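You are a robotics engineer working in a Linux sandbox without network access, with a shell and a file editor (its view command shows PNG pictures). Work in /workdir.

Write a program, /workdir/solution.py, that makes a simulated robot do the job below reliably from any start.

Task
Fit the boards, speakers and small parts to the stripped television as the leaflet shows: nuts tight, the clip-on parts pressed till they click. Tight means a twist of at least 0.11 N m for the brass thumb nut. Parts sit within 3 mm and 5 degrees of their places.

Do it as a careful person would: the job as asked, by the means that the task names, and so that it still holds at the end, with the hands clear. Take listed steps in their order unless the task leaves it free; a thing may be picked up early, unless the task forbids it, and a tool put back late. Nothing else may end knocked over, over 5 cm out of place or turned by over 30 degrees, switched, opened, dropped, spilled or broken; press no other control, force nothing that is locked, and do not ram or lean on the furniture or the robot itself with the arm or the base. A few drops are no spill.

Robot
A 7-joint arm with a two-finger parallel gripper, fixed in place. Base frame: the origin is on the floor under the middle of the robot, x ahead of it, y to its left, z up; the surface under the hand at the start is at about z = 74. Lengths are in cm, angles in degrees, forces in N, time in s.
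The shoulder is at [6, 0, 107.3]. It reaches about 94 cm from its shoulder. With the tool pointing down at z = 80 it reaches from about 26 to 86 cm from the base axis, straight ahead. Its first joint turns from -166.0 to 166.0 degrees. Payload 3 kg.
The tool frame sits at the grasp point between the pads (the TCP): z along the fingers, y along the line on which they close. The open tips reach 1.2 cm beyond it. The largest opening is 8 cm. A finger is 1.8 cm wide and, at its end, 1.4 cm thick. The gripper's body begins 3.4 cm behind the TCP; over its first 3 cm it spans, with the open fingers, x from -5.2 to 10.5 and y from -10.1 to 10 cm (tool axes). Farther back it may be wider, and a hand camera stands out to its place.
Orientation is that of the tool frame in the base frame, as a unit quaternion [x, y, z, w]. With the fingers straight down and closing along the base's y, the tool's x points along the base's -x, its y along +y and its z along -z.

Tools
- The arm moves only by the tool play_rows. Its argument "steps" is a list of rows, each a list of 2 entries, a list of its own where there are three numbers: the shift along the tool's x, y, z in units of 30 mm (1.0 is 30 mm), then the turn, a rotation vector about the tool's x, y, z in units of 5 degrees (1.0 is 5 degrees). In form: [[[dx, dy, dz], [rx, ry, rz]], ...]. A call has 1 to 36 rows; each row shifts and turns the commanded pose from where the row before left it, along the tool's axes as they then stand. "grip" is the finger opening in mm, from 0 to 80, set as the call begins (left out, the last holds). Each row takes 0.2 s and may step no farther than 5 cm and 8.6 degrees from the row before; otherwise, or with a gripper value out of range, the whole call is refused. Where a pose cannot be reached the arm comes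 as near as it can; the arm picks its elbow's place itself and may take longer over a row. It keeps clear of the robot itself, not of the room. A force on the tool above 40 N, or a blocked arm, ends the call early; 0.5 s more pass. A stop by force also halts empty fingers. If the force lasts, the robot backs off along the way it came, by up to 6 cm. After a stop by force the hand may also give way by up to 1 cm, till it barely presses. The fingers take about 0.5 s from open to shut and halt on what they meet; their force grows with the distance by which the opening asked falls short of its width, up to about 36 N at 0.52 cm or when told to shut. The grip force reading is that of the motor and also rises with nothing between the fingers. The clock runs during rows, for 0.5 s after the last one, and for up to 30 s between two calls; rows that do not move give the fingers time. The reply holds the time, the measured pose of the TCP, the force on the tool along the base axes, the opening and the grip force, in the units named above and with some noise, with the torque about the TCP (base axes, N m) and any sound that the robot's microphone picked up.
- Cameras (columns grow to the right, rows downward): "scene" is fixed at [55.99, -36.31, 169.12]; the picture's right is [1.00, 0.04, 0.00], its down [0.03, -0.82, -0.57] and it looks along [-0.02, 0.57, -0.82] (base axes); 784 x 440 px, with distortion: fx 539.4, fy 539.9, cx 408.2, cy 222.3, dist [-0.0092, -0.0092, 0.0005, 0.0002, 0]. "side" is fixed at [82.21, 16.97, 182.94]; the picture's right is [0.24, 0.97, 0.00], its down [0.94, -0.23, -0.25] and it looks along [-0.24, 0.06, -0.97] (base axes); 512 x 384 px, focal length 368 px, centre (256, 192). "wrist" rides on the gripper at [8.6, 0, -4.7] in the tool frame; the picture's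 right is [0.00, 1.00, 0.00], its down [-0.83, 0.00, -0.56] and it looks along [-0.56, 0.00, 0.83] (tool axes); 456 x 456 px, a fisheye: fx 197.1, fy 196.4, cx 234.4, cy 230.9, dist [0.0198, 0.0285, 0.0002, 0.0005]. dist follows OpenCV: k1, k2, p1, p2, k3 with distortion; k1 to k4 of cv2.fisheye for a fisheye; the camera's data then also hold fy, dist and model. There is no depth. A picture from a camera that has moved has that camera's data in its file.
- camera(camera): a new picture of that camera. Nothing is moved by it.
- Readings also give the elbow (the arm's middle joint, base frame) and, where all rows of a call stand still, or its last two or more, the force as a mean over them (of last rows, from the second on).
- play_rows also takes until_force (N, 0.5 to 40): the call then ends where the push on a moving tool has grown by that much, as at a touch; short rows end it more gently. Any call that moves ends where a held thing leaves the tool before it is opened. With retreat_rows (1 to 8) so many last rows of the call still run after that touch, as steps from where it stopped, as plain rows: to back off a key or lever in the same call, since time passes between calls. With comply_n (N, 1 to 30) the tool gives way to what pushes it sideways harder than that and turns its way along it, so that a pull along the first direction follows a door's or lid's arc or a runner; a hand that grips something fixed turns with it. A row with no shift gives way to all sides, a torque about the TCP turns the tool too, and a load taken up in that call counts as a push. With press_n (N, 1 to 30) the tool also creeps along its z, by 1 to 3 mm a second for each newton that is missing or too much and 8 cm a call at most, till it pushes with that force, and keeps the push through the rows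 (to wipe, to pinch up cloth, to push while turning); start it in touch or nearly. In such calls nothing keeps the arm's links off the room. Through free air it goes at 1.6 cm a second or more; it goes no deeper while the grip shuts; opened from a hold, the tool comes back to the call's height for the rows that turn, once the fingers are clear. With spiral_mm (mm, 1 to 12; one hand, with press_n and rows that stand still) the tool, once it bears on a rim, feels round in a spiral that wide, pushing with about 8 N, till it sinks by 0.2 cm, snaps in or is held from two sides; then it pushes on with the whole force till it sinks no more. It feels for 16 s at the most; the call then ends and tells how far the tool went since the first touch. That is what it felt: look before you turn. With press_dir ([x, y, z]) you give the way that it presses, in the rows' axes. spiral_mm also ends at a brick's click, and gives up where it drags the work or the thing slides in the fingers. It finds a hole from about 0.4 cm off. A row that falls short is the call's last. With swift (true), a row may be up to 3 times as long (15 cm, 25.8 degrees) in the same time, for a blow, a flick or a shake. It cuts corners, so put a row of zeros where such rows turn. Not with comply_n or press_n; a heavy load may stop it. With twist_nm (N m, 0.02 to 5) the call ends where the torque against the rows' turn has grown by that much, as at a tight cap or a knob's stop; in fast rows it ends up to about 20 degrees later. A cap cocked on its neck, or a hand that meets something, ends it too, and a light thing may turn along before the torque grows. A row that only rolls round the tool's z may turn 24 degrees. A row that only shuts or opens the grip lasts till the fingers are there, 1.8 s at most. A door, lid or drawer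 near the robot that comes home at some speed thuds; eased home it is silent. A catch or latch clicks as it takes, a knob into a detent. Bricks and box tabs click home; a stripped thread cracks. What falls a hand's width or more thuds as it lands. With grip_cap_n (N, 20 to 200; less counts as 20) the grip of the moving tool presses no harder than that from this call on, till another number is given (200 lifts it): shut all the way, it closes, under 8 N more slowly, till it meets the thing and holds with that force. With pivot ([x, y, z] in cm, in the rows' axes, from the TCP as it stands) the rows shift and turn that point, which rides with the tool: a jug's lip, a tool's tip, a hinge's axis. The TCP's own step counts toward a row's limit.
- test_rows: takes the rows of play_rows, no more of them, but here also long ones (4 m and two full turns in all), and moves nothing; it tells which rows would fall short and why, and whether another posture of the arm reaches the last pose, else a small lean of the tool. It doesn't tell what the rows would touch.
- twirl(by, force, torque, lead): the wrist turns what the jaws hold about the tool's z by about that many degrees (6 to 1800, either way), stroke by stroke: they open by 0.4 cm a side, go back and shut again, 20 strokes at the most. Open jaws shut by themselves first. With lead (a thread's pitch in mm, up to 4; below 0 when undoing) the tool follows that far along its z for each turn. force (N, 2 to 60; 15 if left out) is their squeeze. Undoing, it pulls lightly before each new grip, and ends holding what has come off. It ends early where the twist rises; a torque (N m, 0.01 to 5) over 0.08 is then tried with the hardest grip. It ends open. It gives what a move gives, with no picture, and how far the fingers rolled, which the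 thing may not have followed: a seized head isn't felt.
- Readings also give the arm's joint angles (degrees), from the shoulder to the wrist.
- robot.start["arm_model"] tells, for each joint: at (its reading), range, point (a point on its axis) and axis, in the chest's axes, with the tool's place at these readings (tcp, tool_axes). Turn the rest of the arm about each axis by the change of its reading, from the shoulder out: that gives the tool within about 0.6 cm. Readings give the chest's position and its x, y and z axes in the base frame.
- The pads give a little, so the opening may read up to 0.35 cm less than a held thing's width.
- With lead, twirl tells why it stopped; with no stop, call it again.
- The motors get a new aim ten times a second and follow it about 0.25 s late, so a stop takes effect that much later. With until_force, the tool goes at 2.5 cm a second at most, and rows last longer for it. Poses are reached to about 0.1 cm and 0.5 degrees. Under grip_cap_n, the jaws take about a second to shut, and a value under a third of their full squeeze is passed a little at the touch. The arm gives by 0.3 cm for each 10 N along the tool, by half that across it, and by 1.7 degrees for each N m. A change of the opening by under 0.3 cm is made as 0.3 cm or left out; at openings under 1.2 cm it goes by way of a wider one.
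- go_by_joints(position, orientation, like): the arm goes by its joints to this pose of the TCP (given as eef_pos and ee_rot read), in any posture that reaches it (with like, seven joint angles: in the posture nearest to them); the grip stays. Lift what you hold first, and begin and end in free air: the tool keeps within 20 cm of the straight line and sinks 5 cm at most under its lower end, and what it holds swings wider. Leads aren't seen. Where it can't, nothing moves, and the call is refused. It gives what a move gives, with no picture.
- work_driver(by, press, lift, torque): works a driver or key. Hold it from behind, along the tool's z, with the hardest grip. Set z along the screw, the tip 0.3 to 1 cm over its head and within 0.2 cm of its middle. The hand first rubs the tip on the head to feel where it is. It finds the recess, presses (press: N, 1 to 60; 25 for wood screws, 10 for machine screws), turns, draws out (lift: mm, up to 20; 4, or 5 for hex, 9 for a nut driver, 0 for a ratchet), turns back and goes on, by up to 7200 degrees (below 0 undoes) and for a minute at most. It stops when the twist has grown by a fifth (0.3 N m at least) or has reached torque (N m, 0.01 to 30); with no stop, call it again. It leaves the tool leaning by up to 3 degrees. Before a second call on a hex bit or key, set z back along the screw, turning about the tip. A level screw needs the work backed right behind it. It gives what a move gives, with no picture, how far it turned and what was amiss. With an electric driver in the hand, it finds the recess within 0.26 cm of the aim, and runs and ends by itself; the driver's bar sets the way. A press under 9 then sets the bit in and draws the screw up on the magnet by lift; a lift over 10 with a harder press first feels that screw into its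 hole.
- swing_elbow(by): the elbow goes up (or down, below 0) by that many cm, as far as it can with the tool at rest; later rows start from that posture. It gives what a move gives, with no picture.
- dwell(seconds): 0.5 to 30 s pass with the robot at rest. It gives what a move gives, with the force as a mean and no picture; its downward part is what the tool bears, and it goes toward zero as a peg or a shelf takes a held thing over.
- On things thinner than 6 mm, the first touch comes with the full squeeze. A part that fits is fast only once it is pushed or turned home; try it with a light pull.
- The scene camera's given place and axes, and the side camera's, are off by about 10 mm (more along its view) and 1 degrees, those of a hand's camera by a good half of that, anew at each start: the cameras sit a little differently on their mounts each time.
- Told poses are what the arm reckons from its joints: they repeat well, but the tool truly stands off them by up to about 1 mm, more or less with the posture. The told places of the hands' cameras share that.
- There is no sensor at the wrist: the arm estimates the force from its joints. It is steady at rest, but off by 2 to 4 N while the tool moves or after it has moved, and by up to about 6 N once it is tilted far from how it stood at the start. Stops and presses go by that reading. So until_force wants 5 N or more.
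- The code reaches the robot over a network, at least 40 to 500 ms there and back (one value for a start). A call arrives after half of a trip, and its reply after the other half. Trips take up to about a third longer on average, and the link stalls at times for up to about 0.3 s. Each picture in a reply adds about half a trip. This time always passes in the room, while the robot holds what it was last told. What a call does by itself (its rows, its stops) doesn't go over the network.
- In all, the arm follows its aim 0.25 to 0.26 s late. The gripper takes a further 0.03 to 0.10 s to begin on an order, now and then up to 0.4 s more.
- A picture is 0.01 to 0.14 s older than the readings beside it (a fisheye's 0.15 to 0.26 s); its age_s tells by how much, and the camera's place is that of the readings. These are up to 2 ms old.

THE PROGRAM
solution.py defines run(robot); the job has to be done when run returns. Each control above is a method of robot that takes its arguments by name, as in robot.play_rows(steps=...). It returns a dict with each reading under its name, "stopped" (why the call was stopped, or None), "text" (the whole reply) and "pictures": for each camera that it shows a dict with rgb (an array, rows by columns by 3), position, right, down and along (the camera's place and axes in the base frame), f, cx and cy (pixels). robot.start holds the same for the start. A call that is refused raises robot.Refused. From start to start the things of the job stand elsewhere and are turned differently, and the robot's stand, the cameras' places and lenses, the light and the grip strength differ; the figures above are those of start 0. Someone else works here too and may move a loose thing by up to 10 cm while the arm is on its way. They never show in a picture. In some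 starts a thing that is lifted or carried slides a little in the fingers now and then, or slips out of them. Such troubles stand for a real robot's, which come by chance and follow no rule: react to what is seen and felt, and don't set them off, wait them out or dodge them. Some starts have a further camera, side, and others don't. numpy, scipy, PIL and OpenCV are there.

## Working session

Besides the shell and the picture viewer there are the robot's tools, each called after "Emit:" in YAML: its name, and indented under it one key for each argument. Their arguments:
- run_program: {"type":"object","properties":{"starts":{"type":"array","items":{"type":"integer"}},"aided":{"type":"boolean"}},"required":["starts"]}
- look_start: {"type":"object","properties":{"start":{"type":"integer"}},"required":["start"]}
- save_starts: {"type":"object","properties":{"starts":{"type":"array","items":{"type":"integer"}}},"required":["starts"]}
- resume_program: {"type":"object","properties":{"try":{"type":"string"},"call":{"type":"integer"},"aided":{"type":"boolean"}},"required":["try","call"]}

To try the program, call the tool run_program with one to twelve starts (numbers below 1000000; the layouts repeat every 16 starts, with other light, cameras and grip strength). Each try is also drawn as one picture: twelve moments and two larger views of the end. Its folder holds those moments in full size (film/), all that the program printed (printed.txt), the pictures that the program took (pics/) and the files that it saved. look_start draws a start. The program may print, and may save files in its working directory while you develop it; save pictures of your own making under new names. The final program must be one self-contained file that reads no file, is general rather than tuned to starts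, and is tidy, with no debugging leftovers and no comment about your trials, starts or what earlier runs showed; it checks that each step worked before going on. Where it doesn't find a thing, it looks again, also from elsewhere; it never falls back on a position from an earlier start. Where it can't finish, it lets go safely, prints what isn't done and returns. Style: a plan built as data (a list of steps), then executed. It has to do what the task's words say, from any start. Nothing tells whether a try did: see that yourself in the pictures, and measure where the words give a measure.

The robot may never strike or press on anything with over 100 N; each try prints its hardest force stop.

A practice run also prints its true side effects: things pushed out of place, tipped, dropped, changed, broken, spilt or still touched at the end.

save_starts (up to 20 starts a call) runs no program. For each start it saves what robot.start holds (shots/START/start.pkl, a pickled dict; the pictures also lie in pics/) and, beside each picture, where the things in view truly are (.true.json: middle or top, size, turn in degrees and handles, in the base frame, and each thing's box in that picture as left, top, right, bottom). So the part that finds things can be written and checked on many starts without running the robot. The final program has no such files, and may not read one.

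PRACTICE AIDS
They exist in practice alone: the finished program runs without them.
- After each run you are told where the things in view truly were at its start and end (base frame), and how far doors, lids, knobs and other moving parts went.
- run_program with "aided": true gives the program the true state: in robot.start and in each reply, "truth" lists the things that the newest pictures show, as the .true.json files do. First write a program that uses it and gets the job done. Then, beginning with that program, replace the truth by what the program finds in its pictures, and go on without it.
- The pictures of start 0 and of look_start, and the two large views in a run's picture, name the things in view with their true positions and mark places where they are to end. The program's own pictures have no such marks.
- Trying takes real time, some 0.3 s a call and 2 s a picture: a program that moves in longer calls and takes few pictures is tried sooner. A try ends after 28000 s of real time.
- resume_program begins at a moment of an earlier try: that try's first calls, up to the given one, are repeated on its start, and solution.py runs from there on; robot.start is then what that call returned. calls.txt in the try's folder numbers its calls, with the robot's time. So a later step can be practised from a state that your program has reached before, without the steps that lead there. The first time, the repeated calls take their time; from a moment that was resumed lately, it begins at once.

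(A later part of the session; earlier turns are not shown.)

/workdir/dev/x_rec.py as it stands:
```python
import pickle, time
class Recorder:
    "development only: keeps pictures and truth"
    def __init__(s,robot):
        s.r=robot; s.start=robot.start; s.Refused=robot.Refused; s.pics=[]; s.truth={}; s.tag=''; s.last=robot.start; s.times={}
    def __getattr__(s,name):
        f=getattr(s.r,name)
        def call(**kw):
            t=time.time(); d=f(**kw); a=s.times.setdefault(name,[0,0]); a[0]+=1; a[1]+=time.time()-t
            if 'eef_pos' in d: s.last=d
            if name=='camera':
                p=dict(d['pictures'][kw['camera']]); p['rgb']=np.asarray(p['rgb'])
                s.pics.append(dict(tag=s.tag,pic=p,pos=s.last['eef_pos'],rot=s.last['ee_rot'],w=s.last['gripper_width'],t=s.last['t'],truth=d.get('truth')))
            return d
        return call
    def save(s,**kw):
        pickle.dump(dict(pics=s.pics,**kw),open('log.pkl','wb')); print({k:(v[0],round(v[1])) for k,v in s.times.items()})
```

```bash
cd /workdir; ls; ls dev; wc -l dev/m*.py; cat dev/build.py; cat dev/m0_core.py dev/m1_arm.py
```

```text
dev
pics
runs
shots
solution.py
start0
v
ba.py
base.py
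build.py
c_find.py
c_id.py
e1.py
e2.py
e3.py
e4.py
e5.py
e6.py
e7.py
e8.py
e9.py
f_parts.py
f_parts2.py
f_tv.py
m0_core.py
m1_arm.py
m1b_stuff.py
m2_solid.py
m2b_models.py
m2c_parts.py
m3_find.py
m3b_search.py
m3c_parts.py
m4_world.py
m5_hand.py
m6_eyes.py
shapes.py
show.py
t.py
x_rec.py
  148 dev/m0_core.py
  142 dev/m1_arm.py
   46 dev/m1b_stuff.py
  241 dev/m2_solid.py
   32 dev/m2b_models.py
   10 dev/m2c_parts.py
   42 dev/m3_find.py
  111 dev/m3b_search.py
  136 dev/m3c_parts.py
  153 dev/m4_world.py
  166 dev/m5_hand.py
  133 dev/m6_eyes.py
 1360 total
"build.py [extra dev files...]: modules + extras -> solution.py"
import sys,glob
files=sorted(glob.glob('/workdir/dev/m[0-9]*_*.py'))
if len(sys.argv)>1: files+=['/workdir/dev/x_rec.py']+['/workdir/dev/'+a for a in sys.argv[1:]]
src='\n'.join(open(f).read().strip('\n')+'\n\n' for f in files).rstrip('\n')+'\n'
compile(src,'solution.py','exec'); open('/workdir/solution.py','w').write(src); print(len(src.splitlines()),'lines')
"""Refit the stripped television as its leaflet shows.

Everything is found with the wrist camera by fitting simple solid models to its pictures.
Lengths are in cm and poses are 4 x 4 matrices in the robot's base frame unless said otherwise.
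"""
import functools
import itertools
import math

import cv2
import numpy as np
from scipy.ndimage import distance_transform_edt
from scipy.spatial.transform import Rotation

X, Y, Z = np.eye(3)


class Trouble(Exception):
    """A step did not come off; the message says how."""


# ---------------------------------------------------------------- geometry

def unit(v):
    v = np.asarray(v, float)
    return v / (np.linalg.norm(v, axis=-1, keepdims=True) + 1e-12)


def turn(axis, degrees):
    return Rotation.from_rotvec(np.asarray(axis, float) * math.radians(degrees)).as_matrix()


def pose(place=(0, 0, 0), axes=None):
    T = np.eye(4)
    T[:3, 3] = place
    if axes is not None:
        T[:3, :3] = axes
    return T


def inverse(T):
    return pose(-T[:3, :3].T @ T[:3, 3], T[:3, :3].T)


def apply(T, points):
    return np.asarray(points, float) @ T[:3, :3].T + T[:3, 3]


def shifted(T, by):
    return pose(T[:3, 3] + by, T[:3, :3])


def raised(T, by):
    return shifted(T, Z * by)


def twist(six):
    """The pose for a shift and a rotation vector."""
    return pose(six[:3], Rotation.from_rotvec(six[3:6]).as_matrix())


def gap(A, B):
    """Distance and angle (degrees) between two poses."""
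    cosine = (np.trace(A[:3, :3].T @ B[:3, :3]) - 1) / 2
    return np.linalg.norm(A[:3, 3] - B[:3, 3]), math.degrees(math.acos(np.clip(cosine, -1, 1)))


def angle(a, b):
    return math.degrees(math.acos(np.clip(unit(a) @ unit(b), -1, 1)))


def swing(a, b):
    """The smallest rotation that takes direction a to direction b, as a rotation vector."""
    return unit(np.cross(a, b)) * math.radians(angle(a, b))


def heading(v):
    return math.degrees(math.atan2(v[1], v[0]))


def downward(yaw):
    """Axes of the tool pointing down with its x (the camera's side) along a heading."""
    return turn(Z, yaw) @ np.diag([1.0, -1.0, -1.0])


# ---------------------------------------------------------------- pictures

class View:
    """A picture of the wrist camera. `told` is its told pose, `tool` the TCP's pose then."""

    def __init__(self, picture, tool, opening, mount):
        self.rgb = np.asarray(picture["rgb"])
        u, _, vt = np.linalg.svd(np.array([picture[k] for k in ("right", "down", "along")]).T)
        self.told = pose(picture["position"], u @ vt)
        self.tool, self.opening = tool, opening
        self.focal = np.array([picture["f"], picture.get("fy", picture["f"])])
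        self.centre = np.array([picture["cx"], picture["cy"]])
        self.bend = [float(k) for k in picture["dist"][:4]]
        self.correct(mount)

    def correct(self, mount):
        """Apply the calibration: shift and turn of the camera, scale and shift of its picture."""
        self.T = self.told @ twist(mount)
        self.eye = self.T[:3, 3]
        self.f = self.focal * (1 + mount[6])
        self.c = self.centre + mount[7:9]
        self.bundle = None

    def stretch(self, theta):
        t2, k = theta * theta, self.bend
        return 1 + t2 * (k[0] + t2 * (k[1] + t2 * (k[2] + t2 * k[3])))

    def pixel(self, q):
        """Column and row of points that are given in the camera's frame."""
        r = np.hypot(q[..., 0], q[..., 1]) + 1e-9
        theta = np.minimum(np.arctan2(r, q[..., 2]), 1.5)
        scale = theta * self.stretch(theta) / r
        return [q[..., k] * scale * float(self.f[k]) + float(self.c[k]) for k in (0, 1)]

    def project(self, points):
        return np.stack(self.pixel((points - self.eye) @ self.T[:3, :3]), -1)

    def rays(self, pixels):
        m = (np.asarray(pixels, float) - self.c) / self.f
        bent = np.hypot(m[..., 0], m[..., 1]) + 1e-9
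        theta = bent
        for _ in range(10):
            theta = bent / self.stretch(theta)
        q = np.concatenate([m * (np.sin(theta) / bent)[..., None], np.cos(theta)[..., None]], -1)
        return q @ self.T[:3, :3].T


def sample(image, pixels):
    """Bilinear lookup of an image at an array of pixel positions."""
    flat = np.asarray(pixels, np.float32).reshape(-1, 2)
    count, width = len(flat), 512
    padded = np.zeros((count // width + 1, width, 2), np.float32)
    padded.reshape(-1, 2)[:count] = flat
    out = cv2.remap(image, padded, None, cv2.INTER_LINEAR)
    return out.reshape(-1, *image.shape[2:])[:count].reshape(*pixels.shape[:-1], *image.shape[2:])


def plane_grid(T, x0, x1, y0, y1, step):
    """Points of a regular grid on the xy plane of T; rows run along y."""
    xs, ys = np.meshgrid(np.arange(x0, x1, step), np.arange(y0, y1, step))
    return apply(T, np.stack([xs, ys, np.zeros_like(xs)], -1))


# ---------------------------------------------------------------- the arm

STILL = [[0, 0, 0], [0, 0, 0]]
CAMERA = np.array([8.6, 0, -4.7])   # in the tool's frame


class Linkage:
    """The arm's joints, to tell beforehand which poses it takes with its elbow up."""

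    def __init__(self, start):
        model, chest = start["arm_model"], np.array(start["chest position"])
        self.readings, self.limits = np.radians(model["at"]), np.radians(model["range"])
        self.points, self.axes = np.array(model["point"]) + chest, unit(model["axis"])
        self.tool = pose(model["tcp"] + chest, np.array(model["tool_axes"]).T)
        self.shoulder = self.points[1]

    def forward(self, joints):
        """The tool's pose, and a point on each joint's axis and its direction."""
        spins = Rotation.from_rotvec(self.axes * (joints - self.readings)[:, None]).as_matrix()
        T, points, axes = np.eye(4), np.empty((7, 3)), np.empty((7, 3))
        for k, (point, spin) in enumerate(zip(self.points, spins)):
            points[k], axes[k] = apply(T, point), T[:3, :3] @ self.axes[k]
            T = T @ pose(point - spin @ point, spin)
        return T @ self.tool, points, axes

    def solve(self, T):
        """Joint angles in degrees for a pose, or None."""
        outward = heading(T[:3, 3] - 15 * T[:3, 2] - self.shoulder)
        roll = (heading(T[:3, 0] * 2 + np.cross(T[:3, 1], -Z)) - outward - 45) % 360 + 45
        joints = np.radians([outward, 45, 0, 90, 0, 45, 180 - roll])
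        for _ in range(25):
            now, points, axes = self.forward(joints)
            spin = cv2.Rodrigues(T[:3, :3] @ now[:3, :3].T)[0].ravel()
            miss = np.concatenate([(T[:3, 3] - now[:3, 3]) / 30, spin, [-joints[2]]])
            if abs(miss).max() < 0.002:
                return np.degrees(joints)
            J = np.vstack([np.cross(axes, now[:3, 3] - points).T / 30, axes.T, np.eye(7)[2]])
            change = np.linalg.solve(J.T @ J + 1e-4 * np.eye(7), J.T @ miss)
            joints = np.clip(joints + change / max(1, 2 * abs(change).max()), *self.limits.T)
        return None

    def strain(self, T):
        """0 for an easy pose, more toward the ends of the joints' ranges, infinite out of reach."""
        joints = self.solve(T) if np.linalg.norm(T[:3, 3] - 21 * T[:3, 2] - self.shoulder) < 83 else None
        if joints is None:
            return math.inf
        spare = np.minimum(joints - np.degrees(self.limits[:, 0]), np.degrees(self.limits[:, 1]) - joints)
        near_end = max(np.max(1 - spare / (20, 8, 20, 12, 20, 25, 30)), (50 - joints[3]) / 15, 0)
        bent_wrist = abs(math.sin(math.radians(joints[4]))) * max(1 - abs(joints[5]) / 50, 0)
        return math.inf if spare[6] < 8 or abs(joints[4]) > 95 else near_end + 2 * bent_wrist


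class Arm:
    """Moves the tool through poses and keeps the latest readings."""

    def __init__(self, robot):
        self.robot = robot
        self.linkage = Linkage(robot.start)
        self.shoulder = self.linkage.shoulder
        self.mount = np.zeros(9)
        self.read(robot.start)
        self.aim = self.tool.copy()

    def read(self, reply):
        self.reply = reply
        self.tool = pose(reply["eef_pos"], Rotation.from_quat(reply["ee_rot"]).as_matrix())
        self.opening = reply["gripper_width"]
        self.force = np.array(reply["contact_force"])
        return reply

    def split(self, T):
        """A pose as place, lean from straight down, and roll counted from straight outward."""
        lean = swing(-Z, T[:3, 2])
        x = Rotation.from_rotvec(-lean).apply(T[:3, 0])
        roll = (heading(x) - heading(T[:3, 3] - self.shoulder) - 45) % 360 + 45
        return np.concatenate([T[:3, 3], lean, [roll]])

    def join(self, s):
        yaw = s[6] + heading(s[:3] - self.shoulder)
        return pose(s[:3], Rotation.from_rotvec(s[3:6]).as_matrix() @ downward(yaw))

    def between(self, A, B, step, degrees, eased=False):
        """Poses along the straight way from A to B, rolling the way that joint 7 allows."""
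        a, b = self.split(A), self.split(B)
        if gap(A, B)[1] < 25:
            b[6] = a[6] + (b[6] - a[6] + 180) % 360 - 180
        ends = [self.join(a + (b - a) * t) for t in np.linspace(0, 1, 5)]
        swept = 4 * max(gap(P, Q)[1] for P, Q in zip(ends, ends[1:]))
        count = max(gap(A, B)[0] / step, swept / degrees) * (1.5 if eased else 1)
        shares = np.linspace(0, 1, max(1, math.ceil(count)) + 1)[1:]
        if eased:
            shares = shares * shares * (3 - 2 * shares)
        states = a + (b - a) * shares[:, None]
        out = np.vstack([a, b, states])[:, :2] - self.shoulder[:2]
        radii = np.linalg.norm(out, axis=1)
        states[:, :2] += (unit(out) * np.maximum(min(*radii[:2], 36) - radii, 0)[:, None])[2:]
        return [self.join(state) for state in states]

    def rows(self, poses, step, degrees, eased=False, pause=0):
        rows, last = [], self.aim
        for goal in poses:
            rows += [STILL] * (pause if rows else 0)
            for T in self.between(last, goal, step, degrees, eased):
                D = inverse(last) @ T
                spin = Rotation.from_matrix(D[:3, :3]).as_rotvec(degrees=True)
                rows.append([(D[:3, 3] / 3).tolist(), (spin / 5).tolist()])
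                last = T
        return rows

    def can(self, *poses):
        """Whether the arm gets through these poses from where it is."""
        rows = self.rows(poses, 14, 28)
        return len(rows) <= 36 and "would fall short" not in self.robot.test_rows(steps=rows)

    def go(self, *poses, step=4.5, degrees=8.0, eased=False, rest=0, **options):
        """Move through poses; False if the move was stopped or fell short."""
        rows = self.rows(poses, step, degrees, eased, pause=1) + [STILL] * rest
        for at in range(0, len(rows), 36):
            reply = self.read(self.robot.play_rows(steps=rows[at:at + 36], **options))
            if reply["stopped"]:
                break
        distance, off = gap(self.tool, poses[-1]) if poses else (0, 0)
        if reply["stopped"] or distance > 0.8 or off > 3:
            self.aim = self.tool.copy()
            return False
        if poses:
            self.aim = poses[-1].copy()
        return True

    def lift_elbow(self):
        """Bring the elbow back up if it has wandered aside."""
        joints = self.linkage.solve(self.tool)
        if joints is not None:
            sunk = self.linkage.forward(np.radians(joints))[1][3, 2] - self.reply["elbow"][2]
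            if sunk > 5:
                self.read(self.robot.swing_elbow(by=sunk - 1))

    def look(self):
        picture = self.robot.camera(camera="wrist")["pictures"]["wrist"]
        return View(picture, self.tool.copy(), self.opening, self.mount)
```

```bash
cd /workdir; cat dev/m1b_stuff.py dev/m2_solid.py dev/m2b_models.py dev/m2c_parts.py
```

```text
# ---------------------------------------------------------------- colours

# stuff: usual colour where it faces up, spread of its log brightness and of its hue, whether it mirrors
LOOKS = {
    "mat": ((75, 110, 98), 0.22, 0.035, False), "table": ((107, 133, 156), 0.25, 0.04, False),
    "steel": ((152, 159, 165), 0.27, 0.035, False), "metal": ((135, 137, 135), 0.3, 0.04, True),
    "black": ((13, 14, 15), 0.38, 0.06, False), "charcoal": ((49, 51, 51), 0.25, 0.04, False),
    "grey": ((78, 82, 84), 0.22, 0.04, False), "white": ((185, 187, 177), 0.25, 0.04, False),
    "brass": ((172, 143, 62), 0.38, 0.06, True), "yellow": ((160, 128, 38), 0.3, 0.06, False),
    "orange": ((155, 115, 38), 0.25, 0.06, False), "red": ((78, 46, 47), 0.27, 0.05, False),
    "green": ((74, 104, 74), 0.23, 0.05, False), "blue": ((44, 72, 116), 0.23, 0.06, False),
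    "tan": ((147, 131, 85), 0.22, 0.045, False), "wood": ((125, 108, 72), 0.35, 0.06, False),
    "hole": ((35, 38, 35), 0.5, 0.12, False), "label": ((170, 177, 184), 0.4, 0.04, False),
    "paper": ((200, 198, 178), 0.35, 0.05, False), "unknown": ((90, 90, 90), 0.8, 0.3, False),
}
STUFFS = list(LOOKS)
UNKNOWN = STUFFS.index("unknown")
COLOURS, BRIGHTNESS_SPREAD, HUE_SPREAD, MIRRORS = (np.array(column) for column in zip(*LOOKS.values()))
PLAIN = ~MIRRORS & (BRIGHTNESS_SPREAD < 0.39)


def log_colour(rgb):
    return np.log(np.asarray(rgb, np.float32) + 10)


def shades(colours):
    """Log colours as brightness and as hue, which is a complex number."""
    r, g, b = np.moveaxis(colours, -1, 0)
    return (r + g + b) / 3, (r - b) * 0.707 + (2 * g - r - b) * 0.408j


def likeness(shade, usual, spread, tint):
    """Log likelihood of shades about a usual one, whose hue may be stronger or paler; a stray one gets 0."""
    strength = abs(usual[1]) + 1e-6
    off = (shade[1] - usual[1]) * (np.conj(usual[1]) + 1e-6) / strength
    along = tint + 0.2 * strength
    misfit = ((shade[0] - usual[0]) / spread) ** 2 + (off.real / along) ** 2 + (off.imag / tint) ** 2
    return np.maximum(-misfit / 2 - np.log(spread * tint * along), 0)


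def looks_like(shade, stuff, flank):
    """The likeness to stuffs that face up or, darker, aside."""
    brightness, hue = (a[stuff] for a in shades(log_colour(COLOURS)))
    spread, tint = (a.astype(np.float32)[stuff] for a in (BRIGHTNESS_SPREAD, HUE_SPREAD))
    flank = np.asarray(flank, np.float32)
    return likeness(shade, (brightness - 0.4 * flank, hue), spread + 0.08 * flank, tint + 0.025 * flank)
# ---------------------------------------------------------------- solid models

def box(stuff, xs, ys, zs):
    return stuff, np.array([xs, ys, zs], float).T, -1


def block(stuff, x, y, length, width, zs):
    return box(stuff, (x - length / 2, x + length / 2), (y - width / 2, y + width / 2), zs)


def post(stuff, x, y, diameter, zs):
    return stuff, block(stuff, x, y, diameter, diameter, zs)[1], 2


def boss(stuff, x, z, diameter, ys):
    return stuff, np.array([(x - diameter / 2, x + diameter / 2), ys, (z - diameter / 2, z + diameter / 2)]).T, 1


class Solid:
    """A union of boxes and cylinders, each of one stuff."""

    def __init__(self, pieces):
        self.pieces = pieces
        self.stuff = np.array([STUFFS.index(p[0]) for p in pieces])
        ends = np.array([p[1] for p in pieces])
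        self.mid, self.half = ends.mean(1), abs(ends[:, 1] - ends[:, 0]) / 2
        self.axis = np.array([p[2] for p in pieces])
        self.round = (self.axis[:, None] >= 0) & (self.axis[:, None] != np.arange(3))
        self.low, self.high = (self.mid - self.half).min(0), (self.mid + self.half).max(0)
        self.centre, self.radius = (self.low + self.high) / 2, np.linalg.norm(self.high - self.low) / 2

    def cast(self, eye, rays):
        """Depth, stuff and surface normal where each ray first meets the solid."""
        depth, stuff, normal = np.full(len(rays), np.inf), np.full(len(rays), -1), np.zeros(rays.shape)
        rays = np.where(abs(rays) < 1e-9, 1e-9, rays)
        offsets = self.mid - eye
        near = (offsets ** 2).sum(1)[:, None] - (offsets @ rays.T) ** 2 <= (self.half ** 2).sum(1)[:, None]
        for k in np.flatnonzero(near.any(1)):
            some = np.flatnonzero(near[k])
            start, way, curved = -offsets[k] / self.half[k], rays[some] / self.half[k], self.round[k]
            middle, spread = -start / way, 1 / abs(way)
            if curved.any():
                a, b = (way[:, curved] ** 2).sum(1), way[:, curved] @ start[curved]
                root = b * b - a * ((start[curved] ** 2).sum() - 1)
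                middle[:, curved] = (-b / a)[:, None]
                spread[:, curved] = (np.sign(root) * np.sqrt(abs(root)) / a)[:, None]
            enter = (middle - spread).max(1)
            hit = (enter < (middle + spread).min(1)) & (enter > 0) & (enter < depth[some])
            face = (middle - spread).argmax(1)[hit]
            spot = start + way[hit] * enter[hit, None]
            facing = np.where(curved[face][:, None], curved, np.eye(3)[face])
            depth[some[hit]], stuff[some[hit]], normal[some[hit]] = enter[hit], self.stuff[k], unit(spot * facing)
        return depth, stuff, normal

    def distance(self, points):
        """Signed distance of each point from the solid."""
        q = abs(points[:, None] - self.mid)
        radial = np.sqrt((q * q * self.round).sum(-1, keepdims=True))
        q = np.where(self.round, radial, q) - self.half
        outside = np.sqrt((np.maximum(q, 0) ** 2 / (1 + self.round)).sum(-1))
        return (outside + np.minimum(q.max(-1), 0)).min(1)

    def top(self, points):
        """Height of the solid's upper side over each point's x and y; -inf beside it."""
        over = (abs(points[..., None, :2] - self.mid[:, :2]) <= self.half[:, :2]).all(-1)
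        return np.where(over, self.mid[:, 2] + self.half[:, 2], -np.inf).max(-1)

    def edges(self, eye, spacing):
        """Points along the edges and outlines that face the eye, their directions and pieces."""
        found = []
        for k, (mid, half, axis) in enumerate(zip(self.mid, self.half, self.axis)):
            seen = (eye - mid) / half
            lines = []
            if axis < 0:
                for a in range(3):
                    b, c = (a + 1) % 3, (a + 2) % 3
                    for sb, sc in itertools.product((-1, 1), repeat=2):
                        if max(sb * seen[b], sc * seen[c]) > 1:
                            lines.append((a, sb * np.eye(3)[b] + sc * np.eye(3)[c]))
            else:
                b, c = np.eye(3)[(axis + 1) % 3], np.eye(3)[(axis + 2) % 3]
                t = np.linspace(0, 2 * np.pi, max(10, int(6.3 * (half @ b) / spacing)), endpoint=False)[:, None]
                ring = np.cos(t) * b + np.sin(t) * c
                for side in (-1, 1):
                    shown = (ring @ seen > 1) | (side * seen[axis] > 1)
                    found.append((k, ring[shown] + side * np.eye(3)[axis], (np.cos(t) * c - np.sin(t) * b)[shown]))
                far = math.hypot(seen @ b, seen @ c)
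                for side in (-1, 1) if far > 1 else ():
                    at = math.atan2(seen @ c, seen @ b) + side * math.acos(1 / far)
                    lines.append((axis, math.cos(at) * b + math.sin(at) * c))
            for a, base in lines:
                count = int(2 * half[a] / spacing + 0.3)
                steps = (np.arange(count)[:, None] * 2 + 1) / max(count, 1) - 1
                found.append((k, base + steps * np.eye(3)[a], np.tile(np.eye(3)[a], (count, 1))))
        piece = np.concatenate([np.full(len(f[1]), f[0]) for f in found])
        points = self.mid[piece] + self.half[piece] * np.concatenate([f[1] for f in found])
        return points, np.concatenate([f[2] for f in found]), piece


def cast_scene(scene, eye, rays):
    """Depth, stuff, normal and index of the thing met, for a list of (solid, pose)."""
    depth, normal = np.full(len(rays), np.inf), np.zeros(rays.shape)
    stuff, thing = np.full((2, len(rays)), -1)
    for index, (solid, T) in enumerate(scene):
        offset = apply(T, solid.centre) - eye
        some = np.flatnonzero(offset @ offset - (rays @ offset) ** 2 <= solid.radius ** 2)
        if len(some):
            d, s, n = solid.cast(apply(inverse(T), eye), rays[some] @ T[:3, :3])
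            first = d < depth[some]
            some = some[first]
            depth[some], stuff[some], normal[some], thing[some] = d[first], s[first], n[first] @ T[:3, :3].T, index
    return depth, stuff, normal, thing


class Bundle:
    """A fixed grid of rays from one eye that remembers where they met each posed solid."""

    def __init__(self, eye, rays):
        self.eye, self.shape, self.rays, self.known = eye, rays.shape[:2], rays.reshape(-1, 3), {}

    def cast(self, scene):
        """Depth, stuff and whether the surface faces aside, for each ray."""
        count = len(self.rays)
        depth, stuff, flank = np.full(count, np.inf), np.full(count, UNKNOWN), np.ones(count, bool)
        for solid, T in scene:
            key = solid.mid.tobytes(), T.tobytes()
                away, made_of, normal, _ = cast_scene([(solid, T)], self.eye, self.rays)
                met = np.flatnonzero(made_of >= 0)
                self.known[key] = met, away[met], made_of[met], normal[met, 2] < 0.5
            met, away, made_of, aside = self.known[key]
            first = away < depth[met]
            depth[met[first]], stuff[met[first]], flank[met[first]] = away[first], made_of[first], aside[first]
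        return [a.reshape(self.shape) for a in (depth, stuff, flank)]


def hand_in_view(opening):
    """What the hand hides from its camera, a little oversize, in the tool's frame."""
    pieces = [box("unknown", (-3, 3), (-10.5, 10.5), (-10, -3.3))]
    for side in (-1, 1):
        y = side * opening / 2
        pieces += [box("unknown", (-0.98, 0.98), (y - side * 0.03, y + side * 1.1), (-1.1, 0.95)),
                   box("unknown", (-1.15, 1.15), (y + side * 0.1, y + side * 2.7), (-3.4, -0.6))]
    return Solid(pieces)


# ---------------------------------------------------------------- fitting models to edges

def in_picture(view, pixels):
    return (np.linalg.norm(pixels - view.c, axis=-1) < 226) & (abs(pixels - 227.5) < 222).all(-1)


class Marks:
    """Where the edges of a posed solid are found in one view, within `reach` pixels of the model's."""

    def __init__(self, view, solid, T, others, reach, spacing=2.5):
        self.view = view
        eye = apply(inverse(T), view.eye)
        distance = max(solid.distance(eye[None])[0], 4) + 1
        points, ways, piece = solid.edges(eye, spacing * distance / view.f[0])
        world = apply(T, points)
        pixels = view.project(world)
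        along = view.project(world + 0.01 * ways @ T[:3, :3].T) - pixels
        span = np.linalg.norm(world - view.eye, axis=1)
        keep = in_picture(view, pixels) & (np.linalg.norm(along, axis=1) > 0.003 * view.f[0] / span)
        points, piece, pixels, along, span = (a[keep] for a in (points, piece, pixels, unit(along), span))
        across = along[:, ::-1] * (1, -1)
        scene = [(solid, T), (hand_in_view(view.opening), view.tool)] + others
        offsets = np.array([-2.6, -0.8, -0.03, 0.03, 0.8, 2.6])[:, None, None]
        met = cast_scene(scene, view.eye, view.rays(pixels + across * offsets).reshape(-1, 3))
        depth, stuff, normal, thing = (a.reshape(6, len(pixels), *a.shape[1:]) for a in met)
        stuff = np.where(stuff < 0, UNKNOWN, stuff)
        keep = (abs(depth[2:4] - span) < 0.012 * span).any(0) & (depth[2:4].min(0) > 0.988 * span) & (thing != 1).all(0)
        crease = ((normal[1] * normal[4]).sum(1) < 0.5) & (stuff == stuff[0]).all(0) & (thing == 0).all(0)
        keep &= (stuff[1] != stuff[4]) | (thing[1] != thing[4]) | crease
        self.points, self.piece, pixels, along, self.across = (a[keep] for a in (points, piece, pixels, along, across))
        self.search(pixels, along, stuff[1, keep], stuff[4, keep], reach)

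    def search(self, pixels, along, before, after, reach):
        steps = np.arange(-reach - 1, reach + 1.01, 0.5)
        spots = pixels[:, None] + self.across[:, None] * steps[:, None]
        image = self.view.rgb.astype(np.float32)
        colour = sum(sample(image, spots + along[:, None] * s) for s in (-1, 0, 1)) / 3
        slope = (colour[:, 2:] - colour[:, :-2]) / (colour.mean((1, 2), keepdims=True) * 0.6 + 30)
        expected = np.log(COLOURS[after] / COLOURS[before])
        known = (np.linalg.norm(expected, axis=1) > 0.5) & PLAIN[before] & PLAIN[after]
        signed = (slope * unit(COLOURS[after] - COLOURS[before])[:, None]).sum(-1)
        strength = np.where(known[:, None], np.maximum(signed, 0), np.linalg.norm(slope, axis=-1))
        left, middle, right = strength[:, :-2], strength[:, 1:-1], strength[:, 2:]
        offsets = steps[2:-2]
        merit = (middle >= left) * (middle > right) * np.sqrt(middle) * np.exp(-0.6 * (offsets / reach) ** 2)
        best = np.arange(len(pixels)), merit.argmax(1)
        peak = np.where(merit[best] > 0, middle[best], 0)
        fine = (left[best] - right[best]) / np.minimum(left[best] + right[best] - 2 * middle[best], -1e-6) / 4
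        self.pixels, self.offset = pixels, offsets[best[1]] + np.clip(fine, -0.25, 0.25)
        self.target = (pixels * self.across).sum(1) + self.offset
        self.weight = np.clip((peak - 0.04) / 0.2, 0, 1) * np.where(known, 1, 0.6)

    def errors(self, T):
        return (self.view.project(apply(T, self.points)) * self.across).sum(1) - self.target


def adjust(errors, weights, x, spread, tolerance):
    """Robust least squares for x, held toward zero by `spread`; gives x and its covariance."""
    e = errors(x)
    J = np.stack([(errors(x + d) - e) / d.sum() for d in np.diag(spread * 1e-3)], 1) * spread
    start = x = x / spread
    for _ in range(8):
        now = e + J @ (x - start)
        w = 4 * weights / (1 + (now / tolerance) ** 2) ** 2
        H = J.T @ (J * w[:, None]) + np.eye(len(x))
        x = x - np.linalg.solve(H, J.T @ (w * now) + x)
    return x * spread, np.linalg.inv(H) * np.outer(spread, spread)


class Fit:
    """A pose fitted to edges, with how many edge points were sought and how many were found in their places."""

    def __init__(self, T, found, sought):
        self.T, self.found, self.sought, self.share = T, found, sought + 10, found / (sought + 10)


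def fit(views, solid, T, others, spread, reaches=(4, 2, 2), about=None):
    """Refine a pose by the edges in some views.

    `spread` says how far it may shift along and turn about (degrees) the axes of `about`, by default its middle.
    """
    spread = np.concatenate([spread[:3], np.radians(spread[3:])])
    about, x = T @ pose(solid.centre) if about is None else about, np.zeros(6)

    def posed(x):
        return about @ twist(x) @ inverse(about) @ T

    def errors(x):
        return np.concatenate([m.errors(posed(x)) for m in marks])

    for reach in reaches:
        marks = [Marks(view, solid, posed(x), others, reach) for view in views]
        weights = np.concatenate([m.weight for m in marks])
        x = adjust(errors, weights, x, spread, reach / 3.3)[0]
    return Fit(posed(x), weights @ np.exp(-(errors(x) / 0.8) ** 2), len(weights))
# ---------------------------------------------------------------- the chassis and the bench

BOTH = (-1, 1)


def corners(x, y, dx, dy):
    return [(x + a * dx, y + b * dy) for b in (1, -1) for a in BOTH]


def pocket(stuff, x, y, length, width, height, walled=0.67, wall=0.25):
    """Four low walls with open corners round a place for a part of the given size."""
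    length, width = length + 0.08, width + 0.08
    return ([block(stuff, x, y + s * (width + wall) / 2, length * walled, wall, (0, height)) for s in BOTH]
            + [block(stuff, x + s * (length + wall) / 2, y, wall, width * walled, (0, height)) for s in BOTH])


STUDS = corners(10, 1.4, 6, 4)
CHASSIS = Solid(
    [block("steel", 0, -0.03, 41.2, 24.66, (-0.3, 0)), block("black", 0, -0.03, 41.4, 24.7, (-1.6, -0.3)),
     block("orange", 17.22, 10.33, 3.35, 1.73, (-0.1, 0.02)), block("label", 10.5, -6.4, 6.2, 2.7, (-0.1, 0.02)),
     box("green", (-12.63, 12.63), (9.74, 10.9), (-0.1, 0.03)), box("charcoal", (-13.3, 13.3), (10.9, 13.5), (-0.1, 0.05))]
    + pocket("black", 0, -10.6, 4.2, 1.6, 0.65) + pocket("black", -17, -5.5, 2.8, 1.8, 0.65)
    + pocket("metal", -7, -5.8, 2.2, 1.2, 0.4) + pocket("metal", -0.5, -4, 2.2, 1.2, 0.4)
    + pocket("metal", -2, 5.2, 7, 4.8, 0.5, walled=0.52)
    + [block("metal", -2 + s * 2.2, 5.2, 0.8, 2.4, (0, 0.4)) for s in BOTH]
    + [post("metal", -2 + s * 2.2, 5.2, 0.26, (0.4, 0.9)) for s in BOTH]
    + [post("metal", x, y, 0.36, (0, 1.9)) for x, y in STUDS]
    + [post("metal", 12 * a + 3.85 * b, -10.4, 0.36, (0, 1.65)) for a in BOTH for b in BOTH]
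    + [post("white", x, y, d, zs) for x, y in corners(-12.8, 2.2, 4.8, 3.6)
       for d, zs in ((0.9, (0, 0.92)), (0.3, (0.92, 1.65)))]
    + [block("black", 18.6, 1.4 + s * 5.68, 0.97, 0.28, (0, 1.73)) for s in BOTH]
    + [block("black", x, y, 0.23, 0.92, (0, 1.73)) for x, y in corners(18.6, 1.4, 0.37, 5.36)])
TABLE_TOP, MAT_TOP = -2.43, -1.63
BENCH = Solid(
    [box("table", (-85, 67), (-24.15, 50), (-5, TABLE_TOP)), box("wood", (-85, 67), (-24.6, -24.15), (-5, TABLE_TOP)),
     block("grey", 0, -21.2, 40, 1.2, (-2.5, TABLE_TOP + 0.01))]
    + [block(stuff, *outline, zs) for outline in ((0, -3.6, 90, 34), (58.4, 19, 17.2, 34.6))
       for stuff, zs in (("mat", (MAT_TOP - 0.05, MAT_TOP)), ("wood", (TABLE_TOP, MAT_TOP - 0.05)))]
    + [block("wood", x, 6.6, 0.8, 7.8, (MAT_TOP, MAT_TOP + 1)) for x in (-37.6, -32.4, 31.9, 37.1)]
    + [block("wood", x, -3.4, 0.6, 3, (MAT_TOP, MAT_TOP + 1)) for x in (-40.9, -39.1)]
    + [block("wood", x, -12.05, 0.5, 7, (MAT_TOP, MAT_TOP + 0.9)) for x in (41.05, 42.1)]
    + [box("unknown", (x - 1.5, x + 1.5), (y, 34), (MAT_TOP, -0.9)) for x, y in ((52.5, 8), (58.3, 6.7), (63.8, 4))])
```

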